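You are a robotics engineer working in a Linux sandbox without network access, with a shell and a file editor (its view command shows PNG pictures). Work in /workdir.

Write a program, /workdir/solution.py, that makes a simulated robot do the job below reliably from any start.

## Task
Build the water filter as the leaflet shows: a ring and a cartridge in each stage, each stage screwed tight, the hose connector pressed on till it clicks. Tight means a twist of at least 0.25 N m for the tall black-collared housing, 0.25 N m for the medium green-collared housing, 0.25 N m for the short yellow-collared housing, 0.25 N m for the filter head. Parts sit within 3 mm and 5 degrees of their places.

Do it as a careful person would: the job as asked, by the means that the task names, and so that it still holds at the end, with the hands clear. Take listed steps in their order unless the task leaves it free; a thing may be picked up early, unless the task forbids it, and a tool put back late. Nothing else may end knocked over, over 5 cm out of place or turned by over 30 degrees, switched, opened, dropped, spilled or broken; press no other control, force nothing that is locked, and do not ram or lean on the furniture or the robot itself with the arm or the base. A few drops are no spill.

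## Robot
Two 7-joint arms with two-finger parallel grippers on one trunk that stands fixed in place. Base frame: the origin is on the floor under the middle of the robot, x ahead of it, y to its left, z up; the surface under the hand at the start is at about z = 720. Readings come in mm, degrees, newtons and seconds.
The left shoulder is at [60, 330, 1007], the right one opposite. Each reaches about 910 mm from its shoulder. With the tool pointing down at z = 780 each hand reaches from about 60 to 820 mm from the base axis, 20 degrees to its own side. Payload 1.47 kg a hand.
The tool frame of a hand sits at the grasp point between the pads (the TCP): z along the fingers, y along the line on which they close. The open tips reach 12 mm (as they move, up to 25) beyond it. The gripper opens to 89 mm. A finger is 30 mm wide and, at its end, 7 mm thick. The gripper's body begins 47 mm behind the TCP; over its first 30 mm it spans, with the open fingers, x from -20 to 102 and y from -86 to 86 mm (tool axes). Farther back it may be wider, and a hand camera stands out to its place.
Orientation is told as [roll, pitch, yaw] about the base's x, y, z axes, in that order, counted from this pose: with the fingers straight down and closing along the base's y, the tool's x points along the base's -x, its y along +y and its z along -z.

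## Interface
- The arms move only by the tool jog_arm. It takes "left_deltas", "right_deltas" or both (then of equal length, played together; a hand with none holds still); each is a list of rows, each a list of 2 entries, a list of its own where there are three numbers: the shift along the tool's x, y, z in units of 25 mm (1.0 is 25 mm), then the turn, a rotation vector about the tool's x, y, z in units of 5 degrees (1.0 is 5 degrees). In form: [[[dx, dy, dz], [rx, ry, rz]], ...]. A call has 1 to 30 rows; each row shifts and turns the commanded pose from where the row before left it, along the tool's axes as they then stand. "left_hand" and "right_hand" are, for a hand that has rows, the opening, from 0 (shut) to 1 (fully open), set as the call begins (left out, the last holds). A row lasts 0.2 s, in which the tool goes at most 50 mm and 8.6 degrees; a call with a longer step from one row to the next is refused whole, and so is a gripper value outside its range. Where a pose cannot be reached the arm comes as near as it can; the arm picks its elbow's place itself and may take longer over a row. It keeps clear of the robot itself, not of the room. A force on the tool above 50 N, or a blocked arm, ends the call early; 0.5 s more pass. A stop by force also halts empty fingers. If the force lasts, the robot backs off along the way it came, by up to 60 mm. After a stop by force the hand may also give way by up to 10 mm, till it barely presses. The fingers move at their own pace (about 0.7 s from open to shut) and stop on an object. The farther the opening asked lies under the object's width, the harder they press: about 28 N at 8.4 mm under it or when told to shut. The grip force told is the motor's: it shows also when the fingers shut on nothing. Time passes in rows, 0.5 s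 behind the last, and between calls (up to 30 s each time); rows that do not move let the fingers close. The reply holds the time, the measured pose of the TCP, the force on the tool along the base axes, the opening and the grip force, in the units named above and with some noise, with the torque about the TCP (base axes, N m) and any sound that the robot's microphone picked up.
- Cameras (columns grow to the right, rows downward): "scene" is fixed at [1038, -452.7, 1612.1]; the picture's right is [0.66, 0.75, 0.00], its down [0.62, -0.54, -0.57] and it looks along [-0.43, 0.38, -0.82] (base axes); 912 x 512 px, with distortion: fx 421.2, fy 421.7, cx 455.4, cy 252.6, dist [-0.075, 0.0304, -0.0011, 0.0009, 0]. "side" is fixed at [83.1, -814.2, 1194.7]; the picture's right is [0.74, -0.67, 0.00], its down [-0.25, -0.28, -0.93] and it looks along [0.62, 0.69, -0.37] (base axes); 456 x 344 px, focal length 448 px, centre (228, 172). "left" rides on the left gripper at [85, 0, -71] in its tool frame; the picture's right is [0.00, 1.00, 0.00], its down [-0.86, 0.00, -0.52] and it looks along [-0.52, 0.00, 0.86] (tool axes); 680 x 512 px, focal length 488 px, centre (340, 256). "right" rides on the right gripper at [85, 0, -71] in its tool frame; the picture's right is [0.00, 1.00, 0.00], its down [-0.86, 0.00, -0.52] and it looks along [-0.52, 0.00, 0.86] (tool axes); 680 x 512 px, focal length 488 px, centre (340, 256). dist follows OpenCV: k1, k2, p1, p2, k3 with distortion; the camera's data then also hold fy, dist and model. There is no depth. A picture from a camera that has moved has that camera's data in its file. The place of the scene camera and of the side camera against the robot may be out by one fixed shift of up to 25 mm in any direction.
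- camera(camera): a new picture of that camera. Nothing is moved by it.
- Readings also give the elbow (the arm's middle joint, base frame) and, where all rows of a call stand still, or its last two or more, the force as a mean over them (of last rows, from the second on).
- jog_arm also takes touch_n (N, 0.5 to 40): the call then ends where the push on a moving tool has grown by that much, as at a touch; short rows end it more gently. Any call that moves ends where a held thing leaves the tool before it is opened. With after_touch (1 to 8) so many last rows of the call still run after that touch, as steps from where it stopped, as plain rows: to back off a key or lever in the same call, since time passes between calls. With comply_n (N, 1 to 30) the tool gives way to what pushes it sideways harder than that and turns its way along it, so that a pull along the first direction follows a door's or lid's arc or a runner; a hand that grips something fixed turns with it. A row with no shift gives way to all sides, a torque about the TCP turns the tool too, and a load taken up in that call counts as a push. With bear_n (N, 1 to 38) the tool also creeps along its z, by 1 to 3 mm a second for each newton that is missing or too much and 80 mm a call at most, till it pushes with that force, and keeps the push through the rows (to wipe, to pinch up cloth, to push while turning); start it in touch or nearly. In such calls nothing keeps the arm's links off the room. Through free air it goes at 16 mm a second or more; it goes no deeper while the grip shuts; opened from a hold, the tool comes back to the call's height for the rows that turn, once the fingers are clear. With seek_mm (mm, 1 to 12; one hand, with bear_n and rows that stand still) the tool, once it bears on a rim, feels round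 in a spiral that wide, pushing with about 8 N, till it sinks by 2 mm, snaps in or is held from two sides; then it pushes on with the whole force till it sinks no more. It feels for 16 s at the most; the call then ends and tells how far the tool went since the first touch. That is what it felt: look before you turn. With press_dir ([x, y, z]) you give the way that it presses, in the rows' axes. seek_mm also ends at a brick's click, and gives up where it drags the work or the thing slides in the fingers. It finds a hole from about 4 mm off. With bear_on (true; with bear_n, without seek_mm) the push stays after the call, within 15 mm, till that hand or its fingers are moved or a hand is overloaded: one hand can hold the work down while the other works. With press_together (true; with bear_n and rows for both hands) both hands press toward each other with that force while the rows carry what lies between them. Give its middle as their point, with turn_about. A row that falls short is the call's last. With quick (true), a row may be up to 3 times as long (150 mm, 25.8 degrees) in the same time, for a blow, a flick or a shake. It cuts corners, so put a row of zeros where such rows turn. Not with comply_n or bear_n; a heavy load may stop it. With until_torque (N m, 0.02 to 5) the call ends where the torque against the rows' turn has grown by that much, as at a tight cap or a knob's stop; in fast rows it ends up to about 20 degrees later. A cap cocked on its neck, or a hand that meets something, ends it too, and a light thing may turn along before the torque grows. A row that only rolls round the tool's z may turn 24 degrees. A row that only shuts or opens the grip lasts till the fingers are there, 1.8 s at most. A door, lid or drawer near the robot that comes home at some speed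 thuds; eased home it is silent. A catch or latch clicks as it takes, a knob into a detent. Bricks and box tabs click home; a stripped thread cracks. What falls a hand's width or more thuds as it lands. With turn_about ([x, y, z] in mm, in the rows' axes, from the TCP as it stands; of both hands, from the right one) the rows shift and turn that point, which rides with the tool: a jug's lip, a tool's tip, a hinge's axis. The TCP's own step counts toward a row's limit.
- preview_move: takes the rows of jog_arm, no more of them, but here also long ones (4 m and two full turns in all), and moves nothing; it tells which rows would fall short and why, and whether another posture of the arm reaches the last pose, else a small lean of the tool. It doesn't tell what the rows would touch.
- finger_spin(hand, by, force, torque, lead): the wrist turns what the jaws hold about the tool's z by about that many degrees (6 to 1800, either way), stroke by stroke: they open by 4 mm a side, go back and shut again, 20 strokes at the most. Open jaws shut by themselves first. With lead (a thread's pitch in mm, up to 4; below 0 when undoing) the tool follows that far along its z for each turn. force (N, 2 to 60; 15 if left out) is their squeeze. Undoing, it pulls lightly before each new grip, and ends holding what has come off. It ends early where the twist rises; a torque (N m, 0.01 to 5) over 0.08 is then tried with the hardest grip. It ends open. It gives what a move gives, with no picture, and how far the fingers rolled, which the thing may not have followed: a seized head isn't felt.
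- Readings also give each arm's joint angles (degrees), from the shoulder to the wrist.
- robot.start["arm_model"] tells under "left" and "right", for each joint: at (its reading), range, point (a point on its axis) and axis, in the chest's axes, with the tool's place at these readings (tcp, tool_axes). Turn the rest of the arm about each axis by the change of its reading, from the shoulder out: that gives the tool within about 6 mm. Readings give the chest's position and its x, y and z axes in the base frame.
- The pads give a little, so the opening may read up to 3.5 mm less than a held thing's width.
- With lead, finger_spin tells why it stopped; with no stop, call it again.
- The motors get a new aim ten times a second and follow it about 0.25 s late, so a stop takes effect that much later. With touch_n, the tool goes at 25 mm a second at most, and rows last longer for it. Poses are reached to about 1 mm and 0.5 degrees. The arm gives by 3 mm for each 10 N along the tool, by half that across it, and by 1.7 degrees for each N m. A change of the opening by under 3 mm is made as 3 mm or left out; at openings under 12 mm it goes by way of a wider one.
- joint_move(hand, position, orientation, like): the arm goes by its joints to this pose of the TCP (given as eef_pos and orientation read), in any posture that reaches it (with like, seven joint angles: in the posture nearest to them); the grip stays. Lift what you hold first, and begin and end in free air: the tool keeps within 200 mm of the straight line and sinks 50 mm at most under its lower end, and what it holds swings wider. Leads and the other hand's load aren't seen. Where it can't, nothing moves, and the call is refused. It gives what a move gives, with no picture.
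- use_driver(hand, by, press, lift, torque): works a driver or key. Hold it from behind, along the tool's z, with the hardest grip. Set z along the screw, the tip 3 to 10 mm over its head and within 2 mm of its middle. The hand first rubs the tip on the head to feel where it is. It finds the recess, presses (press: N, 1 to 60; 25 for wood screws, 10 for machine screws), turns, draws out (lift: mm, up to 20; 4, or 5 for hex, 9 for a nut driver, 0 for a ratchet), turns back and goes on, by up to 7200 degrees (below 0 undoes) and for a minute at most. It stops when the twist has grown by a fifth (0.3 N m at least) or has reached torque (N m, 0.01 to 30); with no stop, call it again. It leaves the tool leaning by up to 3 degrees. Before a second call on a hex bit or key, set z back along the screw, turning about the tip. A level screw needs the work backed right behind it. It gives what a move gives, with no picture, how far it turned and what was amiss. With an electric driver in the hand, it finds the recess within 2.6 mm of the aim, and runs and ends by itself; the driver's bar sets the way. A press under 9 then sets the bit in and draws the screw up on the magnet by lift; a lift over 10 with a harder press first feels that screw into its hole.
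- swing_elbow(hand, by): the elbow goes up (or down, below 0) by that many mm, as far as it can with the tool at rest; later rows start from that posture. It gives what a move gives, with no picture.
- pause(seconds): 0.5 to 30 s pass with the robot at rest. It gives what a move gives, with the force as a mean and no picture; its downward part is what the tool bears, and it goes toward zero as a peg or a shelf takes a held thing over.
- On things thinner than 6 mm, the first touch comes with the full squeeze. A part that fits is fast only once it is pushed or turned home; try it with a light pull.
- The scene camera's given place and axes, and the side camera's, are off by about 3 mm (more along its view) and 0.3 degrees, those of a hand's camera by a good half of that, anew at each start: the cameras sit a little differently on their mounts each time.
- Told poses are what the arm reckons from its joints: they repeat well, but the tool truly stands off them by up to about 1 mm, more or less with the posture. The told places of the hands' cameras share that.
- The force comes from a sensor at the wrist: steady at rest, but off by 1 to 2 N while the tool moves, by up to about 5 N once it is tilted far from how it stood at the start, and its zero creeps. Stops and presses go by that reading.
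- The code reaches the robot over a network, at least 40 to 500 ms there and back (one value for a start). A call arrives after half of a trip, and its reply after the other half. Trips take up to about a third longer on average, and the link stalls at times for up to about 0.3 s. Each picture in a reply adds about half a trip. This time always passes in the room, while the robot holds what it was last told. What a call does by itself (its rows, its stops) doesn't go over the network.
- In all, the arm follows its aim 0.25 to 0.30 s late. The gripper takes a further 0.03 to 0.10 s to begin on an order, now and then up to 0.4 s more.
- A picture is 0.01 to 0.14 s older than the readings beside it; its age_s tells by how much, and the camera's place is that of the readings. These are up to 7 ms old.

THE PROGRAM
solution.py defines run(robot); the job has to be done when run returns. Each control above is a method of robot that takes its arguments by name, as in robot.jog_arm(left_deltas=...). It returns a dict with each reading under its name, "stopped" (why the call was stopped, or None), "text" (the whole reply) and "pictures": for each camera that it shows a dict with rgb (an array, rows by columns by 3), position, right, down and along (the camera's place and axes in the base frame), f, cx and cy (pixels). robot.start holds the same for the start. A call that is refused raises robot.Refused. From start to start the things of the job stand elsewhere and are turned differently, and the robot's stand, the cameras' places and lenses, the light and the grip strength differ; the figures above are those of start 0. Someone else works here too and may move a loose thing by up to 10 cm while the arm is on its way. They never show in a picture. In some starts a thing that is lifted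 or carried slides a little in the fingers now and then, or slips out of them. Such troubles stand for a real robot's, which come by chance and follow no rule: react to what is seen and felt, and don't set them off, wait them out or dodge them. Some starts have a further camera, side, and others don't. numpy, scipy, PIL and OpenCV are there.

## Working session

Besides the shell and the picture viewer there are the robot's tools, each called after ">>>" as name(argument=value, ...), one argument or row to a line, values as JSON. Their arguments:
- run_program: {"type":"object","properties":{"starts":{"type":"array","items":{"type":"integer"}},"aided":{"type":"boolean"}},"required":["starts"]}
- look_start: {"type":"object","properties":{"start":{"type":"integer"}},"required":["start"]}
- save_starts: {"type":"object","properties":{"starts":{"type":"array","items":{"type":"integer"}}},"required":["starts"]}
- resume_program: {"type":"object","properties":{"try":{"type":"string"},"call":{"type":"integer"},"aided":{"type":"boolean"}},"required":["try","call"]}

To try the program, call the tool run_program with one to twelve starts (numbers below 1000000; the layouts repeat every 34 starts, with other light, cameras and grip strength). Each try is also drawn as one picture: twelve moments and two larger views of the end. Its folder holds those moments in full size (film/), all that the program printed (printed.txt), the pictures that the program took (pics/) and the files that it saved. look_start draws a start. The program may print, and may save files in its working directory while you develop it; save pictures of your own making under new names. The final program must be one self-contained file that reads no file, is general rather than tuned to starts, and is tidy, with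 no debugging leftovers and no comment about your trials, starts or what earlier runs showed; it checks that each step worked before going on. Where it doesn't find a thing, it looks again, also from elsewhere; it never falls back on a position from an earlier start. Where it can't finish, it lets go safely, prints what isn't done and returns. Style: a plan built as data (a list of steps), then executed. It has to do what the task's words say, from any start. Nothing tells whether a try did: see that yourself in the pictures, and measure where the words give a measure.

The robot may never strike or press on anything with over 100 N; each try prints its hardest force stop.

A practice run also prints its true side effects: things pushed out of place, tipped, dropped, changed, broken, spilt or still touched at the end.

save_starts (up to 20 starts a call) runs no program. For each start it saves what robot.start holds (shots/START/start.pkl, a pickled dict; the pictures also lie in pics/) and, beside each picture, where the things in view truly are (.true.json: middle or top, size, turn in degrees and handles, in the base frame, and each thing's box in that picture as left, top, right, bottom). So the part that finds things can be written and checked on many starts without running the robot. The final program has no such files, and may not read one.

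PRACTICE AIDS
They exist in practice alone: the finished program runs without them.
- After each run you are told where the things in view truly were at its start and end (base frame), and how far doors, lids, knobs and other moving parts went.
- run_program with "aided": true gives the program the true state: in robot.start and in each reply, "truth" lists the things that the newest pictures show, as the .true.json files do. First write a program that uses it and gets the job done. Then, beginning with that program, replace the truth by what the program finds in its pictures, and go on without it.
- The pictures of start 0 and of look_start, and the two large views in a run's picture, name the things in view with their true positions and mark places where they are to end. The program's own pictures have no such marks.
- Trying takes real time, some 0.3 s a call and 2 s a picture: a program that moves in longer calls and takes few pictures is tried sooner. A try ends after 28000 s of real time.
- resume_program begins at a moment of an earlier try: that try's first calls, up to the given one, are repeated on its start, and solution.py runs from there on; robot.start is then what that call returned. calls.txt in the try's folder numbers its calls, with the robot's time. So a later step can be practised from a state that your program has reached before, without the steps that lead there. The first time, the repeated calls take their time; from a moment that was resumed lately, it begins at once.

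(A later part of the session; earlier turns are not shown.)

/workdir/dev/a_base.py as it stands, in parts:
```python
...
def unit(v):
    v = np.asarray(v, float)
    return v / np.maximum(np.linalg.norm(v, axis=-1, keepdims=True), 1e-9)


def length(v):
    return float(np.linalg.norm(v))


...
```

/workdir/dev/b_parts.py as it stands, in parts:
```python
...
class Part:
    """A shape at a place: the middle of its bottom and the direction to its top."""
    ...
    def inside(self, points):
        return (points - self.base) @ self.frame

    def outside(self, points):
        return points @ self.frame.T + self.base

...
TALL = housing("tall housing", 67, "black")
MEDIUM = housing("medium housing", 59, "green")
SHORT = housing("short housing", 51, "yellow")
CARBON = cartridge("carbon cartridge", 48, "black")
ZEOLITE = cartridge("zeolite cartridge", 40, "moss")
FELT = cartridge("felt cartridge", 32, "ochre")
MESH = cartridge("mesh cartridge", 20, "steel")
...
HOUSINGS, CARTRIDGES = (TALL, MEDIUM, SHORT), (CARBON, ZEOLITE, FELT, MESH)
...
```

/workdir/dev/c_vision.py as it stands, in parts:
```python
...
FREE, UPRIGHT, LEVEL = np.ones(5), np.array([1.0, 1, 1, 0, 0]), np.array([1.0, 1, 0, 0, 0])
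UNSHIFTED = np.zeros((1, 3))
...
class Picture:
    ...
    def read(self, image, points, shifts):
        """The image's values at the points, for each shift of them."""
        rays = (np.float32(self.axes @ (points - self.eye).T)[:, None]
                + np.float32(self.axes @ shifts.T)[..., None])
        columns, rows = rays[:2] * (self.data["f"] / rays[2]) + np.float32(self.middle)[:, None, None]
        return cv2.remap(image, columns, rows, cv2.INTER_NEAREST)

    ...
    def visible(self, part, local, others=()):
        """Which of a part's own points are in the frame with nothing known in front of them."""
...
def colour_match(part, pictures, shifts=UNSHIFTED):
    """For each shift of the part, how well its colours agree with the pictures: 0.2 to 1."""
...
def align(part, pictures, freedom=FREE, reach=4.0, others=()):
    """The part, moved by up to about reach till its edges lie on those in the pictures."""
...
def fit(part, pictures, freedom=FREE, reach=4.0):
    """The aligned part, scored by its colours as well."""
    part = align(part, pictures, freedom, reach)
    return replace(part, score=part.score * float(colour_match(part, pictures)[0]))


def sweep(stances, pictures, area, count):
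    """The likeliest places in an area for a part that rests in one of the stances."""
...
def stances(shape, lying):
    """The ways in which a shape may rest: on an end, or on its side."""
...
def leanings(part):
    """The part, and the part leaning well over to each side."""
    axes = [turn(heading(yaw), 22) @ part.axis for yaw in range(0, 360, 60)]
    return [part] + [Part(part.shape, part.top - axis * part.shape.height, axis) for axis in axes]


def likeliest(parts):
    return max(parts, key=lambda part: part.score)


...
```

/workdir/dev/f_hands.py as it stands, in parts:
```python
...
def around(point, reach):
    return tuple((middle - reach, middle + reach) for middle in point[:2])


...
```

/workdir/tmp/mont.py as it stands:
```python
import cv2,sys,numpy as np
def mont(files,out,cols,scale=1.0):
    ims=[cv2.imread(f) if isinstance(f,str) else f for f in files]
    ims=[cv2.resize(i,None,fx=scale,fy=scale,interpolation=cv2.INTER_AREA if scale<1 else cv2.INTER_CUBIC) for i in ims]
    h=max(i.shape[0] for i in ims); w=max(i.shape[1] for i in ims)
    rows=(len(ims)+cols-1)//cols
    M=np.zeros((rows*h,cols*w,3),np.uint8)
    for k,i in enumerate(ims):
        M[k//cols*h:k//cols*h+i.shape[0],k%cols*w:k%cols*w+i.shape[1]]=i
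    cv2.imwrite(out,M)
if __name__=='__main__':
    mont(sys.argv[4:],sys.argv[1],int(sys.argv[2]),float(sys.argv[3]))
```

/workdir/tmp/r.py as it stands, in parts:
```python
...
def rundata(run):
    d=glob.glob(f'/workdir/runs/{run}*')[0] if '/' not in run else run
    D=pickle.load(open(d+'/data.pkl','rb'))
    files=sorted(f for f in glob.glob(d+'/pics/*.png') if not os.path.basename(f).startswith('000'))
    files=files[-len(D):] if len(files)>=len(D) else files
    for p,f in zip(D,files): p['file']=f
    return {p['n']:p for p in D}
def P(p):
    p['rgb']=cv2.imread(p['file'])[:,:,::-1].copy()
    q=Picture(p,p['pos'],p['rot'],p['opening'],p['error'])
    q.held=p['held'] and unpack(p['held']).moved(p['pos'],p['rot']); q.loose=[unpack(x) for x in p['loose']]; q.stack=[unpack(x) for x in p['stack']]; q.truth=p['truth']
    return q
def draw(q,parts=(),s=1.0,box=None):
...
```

```bash
cd /workdir; cat > tmp/sib.py <<'EOF'
exec(open('tmp/r.py').read())
import re
NM={'tall black-collared housing':TALL,'medium green-collared housing':MEDIUM,'short yellow-collared housing':SHORT,'carbon cartridge':CARBON,'zeolite cartridge':ZEOLITE,'felt cartridge':FELT,'mesh cartridge':MESH}
for r in sys.argv[1:]:
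    D=rundata('runs/'+r); L=open(f'runs/{r}/printed.txt').read().splitlines(); out=[]
    for l,l2 in zip(L,L[1:]):
        m=re.match(r'\s*(\d+)\s+\d+\s+seen (\w+) \[\s*(-?\d+)\s+(-?\d+)\s+(-?\d+)\] t(\d+)',l)
        if not m or 'grasp' not in l2 or m[2] not in [s.name[:4] for s in HOUSINGS+CARTRIDGES]: continue
        ns=[n for n in sorted(D) if n<=int(m[1])][-2:]; Q=[P(D[n]) for n in ns]
        c=np.array([float(m[i]) for i in (3,4,5)]); part=min(Q[1].loose,key=lambda p:length(p.centre-c))
        others=[p for p in Q[1].loose if p is not part]
        seen=align(part,Q,FREE,6.0,others)
        if seen.score<0.72: seen=likeliest([seen]+[align(g,Q,FREE,10.0,others) for g in leanings(part)])
        t=min((t for t in Q[1].truth if t['name'] in NM),key=lambda t:length(c-t['centre']))
        fam=HOUSINGS if part.shape in HOUSINGS else CARTRIDGES
        f=[align(Part(sh,seen.top-seen.axis*sh.height,seen.axis),Q,FREE,3.0,others) for sh in fam]
        out.append(part.shape.name[:2]+('L' if seen.tilt>45 else ' ')+'/'.join(('%02d,%02d'+('*' if p.shape is NM[t['name']] else ''))%(p.score*100,100*p.score*colour_match(p,Q)[0]) for p in f))
    print(r,'\n  ','  '.join(o for o in out if o[:2] in('ta','me','sh') and o.count('/')==2),'\n  ','  '.join(o for o in out if o.count('/')==3),flush=True)
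EOF
export OMP_NUM_THREADS=1 OPENBLAS_NUM_THREADS=1; python3 tmp/sib.py $(cd runs; ls -d 018_*)
```

```text
018_start10 
   ta 91,49*/85,59/90,49  me 88,61/94,74*/87,52  sh 84,67/84,58/90,76* 
   ca 105,95*/103,46/89,41/82,44  ca 101,97*/97,40/82,35/73,36  ze 94,54/98,94*/90,38/87,78  fe 88,43/91,51/97,79*/83,40  me 73,29/74,38/83,34/93,87*  me 70,29/74,46/82,35/81,74*
018_start18 
   ta 97,92*/87,59/91,38  ta 97,52*/87,51/91,48  me 95,46/102,97*/95,41  me 88,61/95,75*/86,46  sh 96,66/94,65/101,88* 
   ca 108,105*/93,38/90,37/87,39  ca 99,96*/97,40/82,35/74,35  ze 87,45/96,92*/89,37/89,83  ze 87,44/93,90*/88,37/82,75  fe 85,35/91,41/93,79*/84,40  me 68,28/69,31/80,46/94,88*  me 71,29/78,64/83,35/81,73*  me 74,30/86,71/83,35/82,74*
018_start19 
   taL105,66*/99,38/102,35  ta 95,51*/86,50/90,48  me 97,67/102,81*/97,67  sh 93,74/93,64/100,79* 
   ca 108,104*/100,42/92,40/86,42  ze 91,71/97,93*/94,40/90,62  ze 90,55/96,92*/90,38/85,59  fe 88,39/89,38/89,84*/85,42  me 78,35/88,38/90,54/88,78*
018_start20 
   taL95,79*/80,42/80,33  ta 92,54*/83,57/85,43  me 91,54/97,77*/90,46  sh 90,67/89,52/94,84* 
   ca 113,109*/104,43/94,40/87,42  ze 94,69/103,85*/93,40/89,58  fe 88,44/90,45/92,88*/82,39  me 79,33/89,54/93,49/90,81*
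018_start24 
    
   
018_start27 
   taL82,75*/43,22/52,21  taL93,47*/85,32/87,33  ta 89,53*/82,57/83,45  me 91,63/95,66*/91,63  sh 90,63/89,61/95,75* 
   ca 100,96*/94,39/85,36/78,37  ze 89,37/93,89*/88,37/87,79  fe 81,33/87,38/90,72*/77,37  me 77,32/85,37/87,49/88,80*
018_start29 
   taL99,55*/96,36/99,33  ta 98,62*/87,60/92,50  me 97,67/104,82*/96,57  sh 97,73/96,57/103,92* 
   ca 114,105*/106,47/93,45/86,46  ca 106,102*/101,42/85,36/77,37  ze 93,41/102,98*/97,41/93,84  fe 86,35/93,43/94,81*/87,41  me 72,29/77,32/85,45/94,87*  me 78,32/84,43/87,36/82,75*
018_start30 
   taL77,72*/41,19/53,21  taL105,49*/98,37/100,38  ta 96,57*/87,47/90,49  me 96,57/103,82*/97,67  sh 96,72/94,55/102,86* 
   ca 110,101*/105,46/90,41/81,48  ca 105,101*/100,41/86,36/78,38  ze 93,43/97,94*/92,39/88,80  fe 87,36/89,42/90,73*/83,38  me 86,60/91,63/95,66/93,65*  me 76,32/83,42/86,37/81,74*
018_start31 
   ta 89,62/94,65*/90,62  ta 85,58/88,50*/82,55  ta 86,64/90,52*/83,48  ta 85,52/87,50*/81,47  ta 86,67/89,52*/83,48 
   ca 103,100*/91,37/88,36/84,37  caL95,66*/69,21/64,20/59,26  caL107,97*/83,33/83,33/77,52  ca 99,96*/93,38/79,33/72,34
018_start33 
   ta 99,69/103,82*/99,68  ta 93,58/91,53*/85,40  ta 91,51/90,53*/85,40  ta 93,69/91,53*/86,42  ta 92,54/91,53*/86,42 
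   ca 114,110*/107,44/98,42/92,44
018_start4 
   taL88,64*/46,22/53,21  taL100,55*/91,33/96,35  ta 91,54*/85,59/85,46  me 94,65/100,79*/93,65  sh 96,76/94,65/100,69* 
   ca 107,102*/103,45/91,41/82,44  ca 104,101*/97,40/82,35/76,39  ze 96,47/99,96*/93,40/89,79  fe 89,37/94,63/95,81*/87,42  me 75,30/78,45/88,43/94,88*  me 82,37/87,75/91,39/83,75*
018_start9 
   ta 104,66*/98,78/101,49  me 95,66/103,90*/94,56  sh 96,81/94,65/100,87* 
   ca 103,99*/97,40/87,38/79,39  ze 88,48/96,85*/90,38/86,68  fe 88,37/91,39/93,88*/85,42  me 78,32/88,38/90,52/90,80*
```

```bash
cd /workdir; cat > tmp/sv3.py <<'EOF'
exec(open('tmp/r.py').read())
for r in sys.argv[1:]:
    D=rundata('runs/'+r); ns=sorted(D); Q=[P(D[n]) for n in ns[:6]]; L=P(D[ns[6]]).loose
    t=[t for q in Q for t in q.truth if t['name'].startswith('tall')][0]
    if t['tilt']<45: continue
    p=likeliest(fit(g,Q,FREE,6.0) for g in sweep(stances(TALL,True),Q,around(t['centre'],30),4))
    pts,nor,col=TALL.skin; v=[]
    for q in Q:
        ok=((unit(p.inside(q.eye)-pts)*nor).sum(1)>0.3)&q.visible(p,pts)&(col=='black')
        if ok.any(): v.append(q.read(q.hsv,p.outside(pts[ok]),UNSHIFTED)[0])
    v=np.vstack(v); pc=lambda k,m:'%d-%d-%d'%tuple(np.percentile(v[:,k],(15,50,85))*m)
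    sib=[fit(Part(sh,p.base+k*p.axis*(TALL.height-sh.height),p.axis),Q,FREE,6.0).score for sh in HOUSINGS for k in (0,1)]
    print(r,'h',pc(0,1),'s',pc(1,100),'v',pc(2,100),np.round(sib,2),'edges %.2f'%align(p,Q).score,flush=True)
EOF
export OMP_NUM_THREADS=1 OPENBLAS_NUM_THREADS=1; python3 tmp/sv3.py $(cd runs; ls -d 017_* 018_*)
```

```text
017_start0 h 51-84-103 s 5-22-60 v 16-21-30 [0.48 0.48 0.22 0.22 0.15 0.17] edges 0.66
017_start13 h 48-93-99 s 11-53-74 v 10-15-22 [0.83 0.83 0.32 0.32 0.26 0.21] edges 0.90
017_start17 h 98-106-137 s 1-14-58 v 16-21-35 [0.5  0.5  0.28 0.19 0.2  0.19] edges 0.77
017_start20 h 51-78-104 s 5-6-57 v 15-20-31 [0.49 0.49 0.19 0.19 0.12 0.17] edges 0.67
018_start19 h 42-66-100 s 8-13-58 v 15-21-42 [0.57 0.57 0.14 0.26 0.14 0.22] edges 0.72
018_start20 h 50-78-102 s 5-6-57 v 15-19-30 [0.52 0.52 0.2  0.19 0.12 0.18] edges 0.68
018_start24 h 24-51-104 s 4-9-45 v 15-20-32 [0.57 0.57 0.16 0.2  0.14 0.21] edges 0.70
018_start27 h 42-66-101 s 4-9-50 v 19-25-34 [0.4  0.4  0.16 0.18 0.13 0.16] edges 0.62
018_start29 h 46-98-110 s 2-32-63 v 13-16-28 [0.74 0.74 0.29 0.29 0.27 0.16] edges 0.90
018_start30 h 102-114-226 s 7-23-51 v 12-18-24 [0.7  0.7  0.26 0.26 0.21 0.2 ] edges 0.83
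018_start31 h 27-79-98 s 1-7-59 v 13-18-23 [0.43 0.43 0.19 0.23 0.13 0.19] edges 0.72
018_start33 h 28-83-97 s 18-41-72 v 12-17-22 [0.8  0.8  0.29 0.28 0.28 0.23] edges 0.90
018_start4 h 85-116-158 s 4-7-14 v 18-20-22 [0.63 0.63 0.29 0.29 0.15 0.23] edges 0.80
```

```bash
cd /workdir; for d in runs/017_* runs/018_*; do grep -B2 -A3 -E "slipped|not to be seen in the fingers|heard.: .thud" $d/printed.txt | grep -v "^--" | cut -c1-190 | sed "s/^/${d:5} /" ; done | grep -E "slipped|thud|search|hold|STEP|fingers" | head -90
```

```text
018_start18  688 1179   hold mesh [ 552 -138  758] t1 s0.76 err[-0.8  0.1  0.5] T0 exp mesh [ 552 -138  757] t1 s0.81 err[-0.9  0.   0. ] T0 d [-0.   0.1 -0.5] ang 0.5
018_start18  689 1181    ! jog_arm {'stopped': 'stopped in row 7 (right hand): the held thing left the tool; the commanded pose is now the measured one', 'heard': 'thud'}
018_start18  695 1188   search mesh [ 556 -133  731] t2 s0.79 err[-0.1  0.1  0.6] T0
018_start18  695 1188 STEP put mesh cartridge
```

```bash
cd /workdir; for d in runs/017_* runs/018_*; do grep -B1 -A4 -E "held thing left|slipped" $d/printed.txt | grep -v "^--" | cut -c1-150 | sed "s/^/${d:5} /" ; done | grep -E "left the|left th|slipped|search|hold|grip|seen" | cut -c1-170 | head -90; grep -hE "^[a-z]" runs/018_*/printed.txt | cut -c1-130 | sort | uniq -c | sort -rn | head -30
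```

```text
017_start13  599 1070   hold ring [ 686 -171  766] t2 s0.73 err[-1.   0.5 -0.2] T1 exp ring [ 687 -171  765] t1 s0.90 err[-0.3 -0.3 -0.8] T1 d [ 1.  -0.3 -0.7] an
017_start13  600 1072    ! jog_arm {'stopped': 'stopped in row 7 (right hand): the held thing left the tool; the commanded pose is now the measured one'}
017_start13 lay ring: the right arm was stopped: stopped in row 7 (right hand): the held thing left the tool; the commanded pose is now the measured one
017_start13  606 1080   search ring [ 651 -127  736] t9 s0.89 err[-1.4  1.2  1.4] T9
017_start13  610 1086   seen ring [ 651 -127  736] t9 s0.87 err[-1.3  1.   0.6] T9 [0.8 0.8] moved 0.9
017_start13  797 1409   grip w 25.6 of 25.0 short 0.6 touched 0 [-0.6  0.8  2.1]
017_start13  798 1410    ! jog_arm {'stopped': 'stopped in row 5 (right hand): the held thing left the tool; the commanded pose is now the measured one'}
017_start13 press connector: the right arm was stopped: stopped in row 5 (right hand): the held thing left the tool; the commanded pose is now the measured one
017_start13  804 1419   search conn [ 508 -167  734] t90 s0.61 err[-1.4  0.2 -0.3] T90
017_start13  808 1428   seen conn [ 508 -167  734] t90 s0.86 err[-1.2  0.1 -0.4] T90 [0.8 0.8] moved 0.3
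018_start18  458  805   grip w 9.1 of 10.8 short 0.9 [-0.1 -0.7  2. ]
018_start18  459  806    ! jog_arm {'stopped': 'stopped in row 3 (right hand): the held thing left the tool; the commanded pose is now the measured one'}
018_start18 lay ring: the right arm was stopped: stopped in row 3 (right hand): the held thing left the tool; the commanded pose is now the measured one
018_start18  465  814   search ring [ 746 -148  739] t1 s0.85 err[-0.3  0.1  0.3] T0
018_start18  469  820   seen ring [ 745 -148  739] t0 s0.93 err[-0.8 -0.1  0.1] T0 0.84 0.84 moved 0.6
018_start18  688 1179   hold mesh [ 552 -138  758] t1 s0.76 err[-0.8  0.1  0.5] T0 exp mesh [ 552 -138  757] t1 s0.81 err[-0.9  0.   0. ] T0 d [-0.   0.1 -0.5] an
018_start18  689 1181    ! jog_arm {'stopped': 'stopped in row 7 (right hand): the held thing left the tool; the commanded pose is now the measured one', 'heard':
018_start18 put mesh cartridge: the right arm was stopped: stopped in row 7 (right hand): the held thing left the tool; the commanded pose is now the measured one
018_start18  695 1188   search mesh [ 556 -133  731] t2 s0.79 err[-0.1  0.1  0.6] T0
018_start18  699 1194   seen mesh [ 556 -133  730] t1 s0.82 err[-0.1  0.2  0.1] T0 0.75 0.69 moved 0.5
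018_start18  826 1421    ! jog_arm {'stopped': 'stopped in row 15 (right hand): the held thing left the tool; the commanded pose is now the measured one'}
018_start18 press connector: the right arm was stopped: stopped in row 15 (right hand): the held thing left the tool; the commanded pose is now the measured one
018_start18  833 1435   search conn [ 568 -256  734] t89 s0.77 err[0.  0.8 0.3] T90
018_start18  837 1444   seen conn [ 568 -256  734] t90 s0.82 err[ 0.2  0.8 -0.2] T90 0.75 0.74 moved 0.5
018_start20  398  861   grip w 9.2 of 10.8 short 1.2 [-0.3 -0.6  2.5]
018_start20  399  862    ! jog_arm {'stopped': 'stopped in row 3 (right hand): the held thing left the tool; the commanded pose is now the measured one'}
018_start20 lay ring: the right arm was stopped: stopped in row 3 (right hand): the held thing left the tool; the commanded pose is now the measured one
018_start20  405  873   search ring [ 635 -206  740] t1 s0.87 err[ 1.  -0.4  1.1] T0
018_start20  409  880   seen ring [ 635 -206  739] t0 s0.94 err[ 0.7 -0.5  0.4] T0 0.85 0.83 moved 0.8
018_start24   31   90   grip w 42.2 of 42.4 short 0.2 [2.8 1.9 0.9]
018_start24   32   91    ! jog_arm {'stopped': 'stopped in row 6 (left hand): the held thing left the tool; the commanded pose is now the measured one'}
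018_start24 set_out foot: the left arm was stopped: stopped in row 6 (left hand): the held thing left the tool; the commanded pose is now the measured one
018_start24   38   99   search foot [606  63 755] t1 s0.90 err[-2.5 -0.8  2.6] T0
018_start24   42  105   seen foot [606  63 753] t0 s0.93 err[-1.9 -1.2  1.3] T0 0.94 0.87 moved 1.5
018_start24  100  209   hold ring [ 562 -148  767] t2 s0.73 err[ 0.8 -0.  -0.4] T0 exp ring [ 563 -147  766] t1 s0.96 err[ 2.1  0.5 -0.6] T0 d [ 1.2 -0.8 -0.2] an
018_start24  101  213    ! jog_arm {'stopped': 'stopped in row 14 (right hand): the held thing left the tool; the commanded pose is now the measured one'}
018_start24 lay ring: the right arm was stopped: stopped in row 14 (right hand): the held thing left the tool; the commanded pose is now the measured one
018_start24  107  221   search ring [459  52 752] t35 s0.95 err[0.7 0.2 0.5] T35
018_start24  112  233   seen ring [458  52 751] t34 s1.05 err[ 0.2 -0.2 -0.2] T35 0.97 0.96 moved 1.0
018_start27   32   97    ! jog_arm {'stopped': 'stopped in row 13 (left hand): the held thing left the tool; the commanded pose is now the measured one'}
018_start27 set_out foot: the left arm was stopped: stopped in row 13 (left hand): the held thing left the tool; the commanded pose is now the measured one
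018_start27   38  106   search foot [396  68 754] t1 s0.78 err[0.  0.9 2.2] T0
018_start30  791 1385   hold conn [ 473 -198  770] t0 s0.64 err[ 0.4 -0.2 -0.9] T0 exp conn [ 473 -198  771] t0 s0.93 err[ 0.1  0.  -0.5] T0 d [-0.4 -0.   0.4] an
018_start30  792 1387    ! jog_arm {'stopped': 'stopped in row 6 (right hand): the held thing left the tool; the commanded pose is now the measured one'}
018_start30 press connector: the right arm was stopped: stopped in row 6 (right hand): the held thing left the tool; the commanded pose is now the measured one
018_start30  798 1394   search conn [ 589 -101  742] t91 s0.61 err[-0.3  0.8 -1.1] T90
018_start30  802 1402   seen conn [ 588 -101  743] t91 s0.77 err[-0.8  0.5  0.5] T90 0.68 0.64 moved 1.7
018_start31  114  249    ! jog_arm {'stopped': 'stopped in row 13 (left hand): the held thing left the tool; the commanded pose is now the measured one'}
018_start31 put carbon cartridge: the left arm was stopped: stopped in row 13 (left hand): the held thing left the tool; the commanded pose is now the measured on
018_start31  120  258   search carb [535 -23 737] t78 s0.61 err[-0.6  2.   1.3] T90
018_start31  125  273   seen carb [536 -27 736] t89 s0.95 err[-0.4 -1.6 -0.4] T90 0.85 0.86 moved 3.9
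018_start33   32   84    ! jog_arm {'stopped': 'stopped in row 10 (left hand): the held thing left the tool; the commanded pose is now the measured one'}
018_start33 set_out foot: the left arm was stopped: stopped in row 10 (left hand): the held thing left the tool; the commanded pose is now the measured one
018_start33   38   93   search foot [493  90 755] t3 s0.79 err[-2.   1.1 -2.5] T3
018_start33   42   99   seen foot [493  90 755] t3 s0.88 err[-1.8  0.6 -2. ] T3 0.89 0.81 moved 0.8
     10 put tall housing: the tall housing does not sit in its place
      4 lay ring: the fingers met something on their way to the ring
      2 lay ring: the right arm was stopped: stopped in row 3 (right hand): the held thing left the tool; the commanded pose is now the me
      1 set_out foot: the left arm was stopped: stopped in row 6 (left hand): the held thing left the tool; the commanded pose is now the 
      1 set_out foot: the left arm was stopped: stopped in row 13 (left hand): the held thing left the tool; the commanded pose is now the
      1 set_out foot: the left arm was stopped: stopped in row 10 (left hand): the held thing left the tool; the commanded pose is now the
      1 put mesh cartridge: the right arm was stopped: stopped in row 7 (right hand): the held thing left the tool; the commanded pose is 
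      1 put carbon cartridge: the left arm was stopped: stopped in row 13 (left hand): the held thing left the tool; the commanded pose is
      1 press connector: the right arm was stopped: stopped in row 6 (right hand): the held thing left the tool; the commanded pose is now
      1 press connector: the right arm was stopped: stopped in row 15 (right hand): the held thing left the tool; the commanded pose is no
      1 lay ring: the right arm was stopped: stopped in row 14 (right hand): the held thing left the tool; the commanded pose is now the m
```

```bash
cd /workdir; sed -n 1,60p runs/018_start24/printed.txt | cut -c1-200; sed -n 60,75p runs/018_start24/calls.txt | cut -c1-200
```

```text
   2   12 STEP set_out foot
  11   37   park [-7.4 -0.1  5.7  0.2  3.3 -0.  -3.7]
  17   46 survey 14 of 14 foot [613  63 758] t1 s0.74 err[-2.7 -2.4  6.2] T0 tall [695 334 752] t89 s0.60 err[ 0.4 -4.1  1.3] T90 conn [ 738 -239  743] t90 s0.52 err[-2.1  1.9 -0.5] T90 felt [554 -73 
  18   69   park [-0.7 -0.3  0.6  0.1  0.3 -0.1 -0.4]
  22   76   seen foot [614  63 753] t0 s0.89 err[-1.7 -2.3  1.1] T0 0.90 0.83 moved 5.2
  22   76   grasp left top cost 0.1 lean 0 w 42 [0. 0. 1.]
  28   83   last foot [614  63 753] t0 s0.78 err[-1.6 -2.2  1.1] T0 moved 0.1
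  31   90   grip w 42.2 of 42.4 short 0.2 [2.8 1.9 0.9]
  32   91    ! jog_arm {'stopped': 'stopped in row 6 (left hand): the held thing left the tool; the commanded pose is now the measured one'}
set_out foot: the left arm was stopped: stopped in row 6 (left hand): the held thing left the tool; the commanded pose is now the measured one
  38   99   search foot [606  63 755] t1 s0.90 err[-2.5 -0.8  2.6] T0
  38   99 STEP set_out foot
  42  105   seen foot [606  63 753] t0 s0.93 err[-1.9 -1.2  1.3] T0 0.94 0.87 moved 1.5
  42  105   grasp left top cost 0.1 lean 0 w 42 [0. 0. 1.]
  47  111   last foot [606  63 753] t0 s0.87 err[-2.1 -1.2  1.3] T0 moved 0.1
  50  117   grip w 42.5 of 42.4 short 0.4 [2.8 0.4 0.2]
  52  120   hold foot [604  60 781] t1 s0.87 err[-2.4 -1.7  1.1] T0 exp foot [606  62 780] t0 s0.93 err[-0.5 -0.2  0.4] T0 d [-0.3 -2.4 -0.6] ang 0.9
  52  120   set down at [403.5  63.  752.5] [0. 0. 1.] lean 1
  54  124   hold foot [403  63 776] t0 s0.88 err[-2.  -1.1  1.5] T0 exp foot [403  63 776] t0 s0.87 err[-2.  -1.1  1.5] T0 d [ 0. -0. -0.] ang 0.2
  59  132   lower [0.3 0.8 1.6] F [  0.    0.4 -17.1]
  61  136 STEP calibrate foot
  71  152   track 0.75 [ 2.5 -2.2] foot [406  62 752] t0 s0.00 err[ 0.3 -3.3  0.5] T0
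  71  152   camera [ 0.5  2.2  0.9 -0.1 -0.2 -0.1]
  71  152   track 0.89 [0.1 2.5] foot [406  64 752] t0 s0.00 err[ 0.4 -0.8  0.5] T0
  73  162   park [-54.2 -13.4  39.8  -1.3  27.3   7.9 -27.4]
  84  182   track 0.85 [-2.2 -0.8] foot [404  63 752] t0 s0.00 err[-1.9 -1.6  0.5] T0
  84  182   camera [ 0.4 -1.8 -1.2  0.1 -0.5  0.1]
  84  182   track 0.89 [2.4 1.4] foot [407  65 752] t0 s0.00 err[ 0.5 -0.2  0.5] T0
  84  182 STEP lay ring
  89  195   seen ring [ 563 -148  738] t1 s0.96 err[ 1.1  0.4 -0.5] T0 0.85 0.85 moved 3.6
  89  195   grasp right top cost 1.0 lean 0 w 11 [0. 0. 1.]
  94  201   last ring [ 563 -147  738] t1 s0.76 err[ 0.5  0.8 -0.5] T0 moved 0.7
  98  208   grip w 9.9 of 10.8 short 1.2 [-0.4  0.2  0. ]
 100  209   hold ring [ 562 -148  767] t2 s0.73 err[ 0.8 -0.  -0.4] T0 exp ring [ 563 -147  766] t1 s0.96 err[ 2.1  0.5 -0.6] T0 d [ 1.2 -0.8 -0.2] ang 1.0
 101  213    ! jog_arm {'stopped': 'stopped in row 14 (right hand): the held thing left the tool; the commanded pose is now the measured one'}
lay ring: the right arm was stopped: stopped in row 14 (right hand): the held thing left the tool; the commanded pose is now the measured one
 107  221   search ring [459  52 752] t35 s0.95 err[0.7 0.2 0.5] T35
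 107  221 STEP lay ring
 108  226   park [ 1.2 -0.1 -0.9  0.  -0.6 -0.   0.3]
 112  233   seen ring [458  52 751] t34 s1.05 err[ 0.2 -0.2 -0.2] T35 0.97 0.96 moved 1.0
 112  233   grasp left top cost 0.2 lean 34 w 11 [0. 0. 1.]
 117  238   last ring [458  52 751] t34 s0.88 err[ 0.2  0.3 -0.2] T35 moved 0.5
 119  242   short 17.4
lay ring: the fingers met something on their way to the ring
 121  245 STEP lay ring
 125  249   seen ring [458  53 751] t34 s1.03 err[-0.2 -0.1 -0.3] T35 0.94 0.91 moved 1.1
 125  249   grasp left top cost 0.2 lean 34 w 11 [0. 0. 1.]
 130  255   last ring [458  53 751] t34 s0.82 err[-0.1  0.2 -0.3] T35 moved 0.3
 132  258   short 15.2
lay ring: the fingers met something on their way to the ring
 134  262 STEP lay ring
 138  266   seen ring [457  56 750] t35 s1.02 err[-0.4 -0.3 -0.9] T36 0.90 0.90 moved 3.1
 138  266   grasp left top cost 0.2 lean 35 w 11 [0. 0. 1.]
 143  272   last ring [457  56 750] t35 s0.76 err[-0.5 -0.1 -0.9] T36 moved 0.2
 145  276   short 9.1
lay ring: the fingers met something on their way to the ring
 147  279 STEP lay ring
 151  283   seen ring [457  56 750] t35 s1.03 err[-0.  -0.  -0.6] T36 0.93 0.91 moved 0.6
 151  283   grasp left top cost 0.0 lean 35 w 11 [0. 0. 1.]
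 155  288   last ring [457  56 750] t35 s0.78 err[-0.4  0.2 -0.6] T36 moved 0.4
60 134.1 s jog_arm
61 135.9 s jog_arm
62 138.4 s jog_arm
63 138.4 s camera
64 141.7 s jog_arm
65 141.7 s camera
66 145.1 s jog_arm
67 145.2 s camera
68 148.4 s jog_arm
69 148.5 s camera
70 151.7 s jog_arm
71 151.8 s camera
72 158.9 s jog_arm
73 162.3 s jog_arm
74 164.2 s joint_move
75 169.0 s jog_arm
```

```bash
cd /workdir; cat > tmp/v.py <<'EOF'
exec(open('tmp/r.py').read())
D=rundata('runs/018_start24'); ns=sorted(D); print(ns[:30])
ims=[]
for n in (63,65,67,69,71,110,112,117,107):
    n=min(ns,key=lambda m:abs(m-n)); q=P(D[n]); ims.append(draw(q,[],0.7))
mont(ims,'tmp/m.png',3)
print([t for t in q.truth if t['name']=='filter foot'])
EOF
python3 tmp/v.py
```

```text
[5, 7, 9, 13, 15, 17, 20, 22, 28, 36, 38, 40, 42, 47, 52, 54, 63, 65, 67, 69, 71, 76, 78, 80, 82, 84, 87, 89, 94, 100]
[{'name': 'filter foot', 'centre': [406.0, 65.0, 752.0], 'size': [140.0, 130.0, 65.0], 'yaw': 98.0, 'tilt': 0, 'foot_top_z': [720.0, 785.0]}]
```

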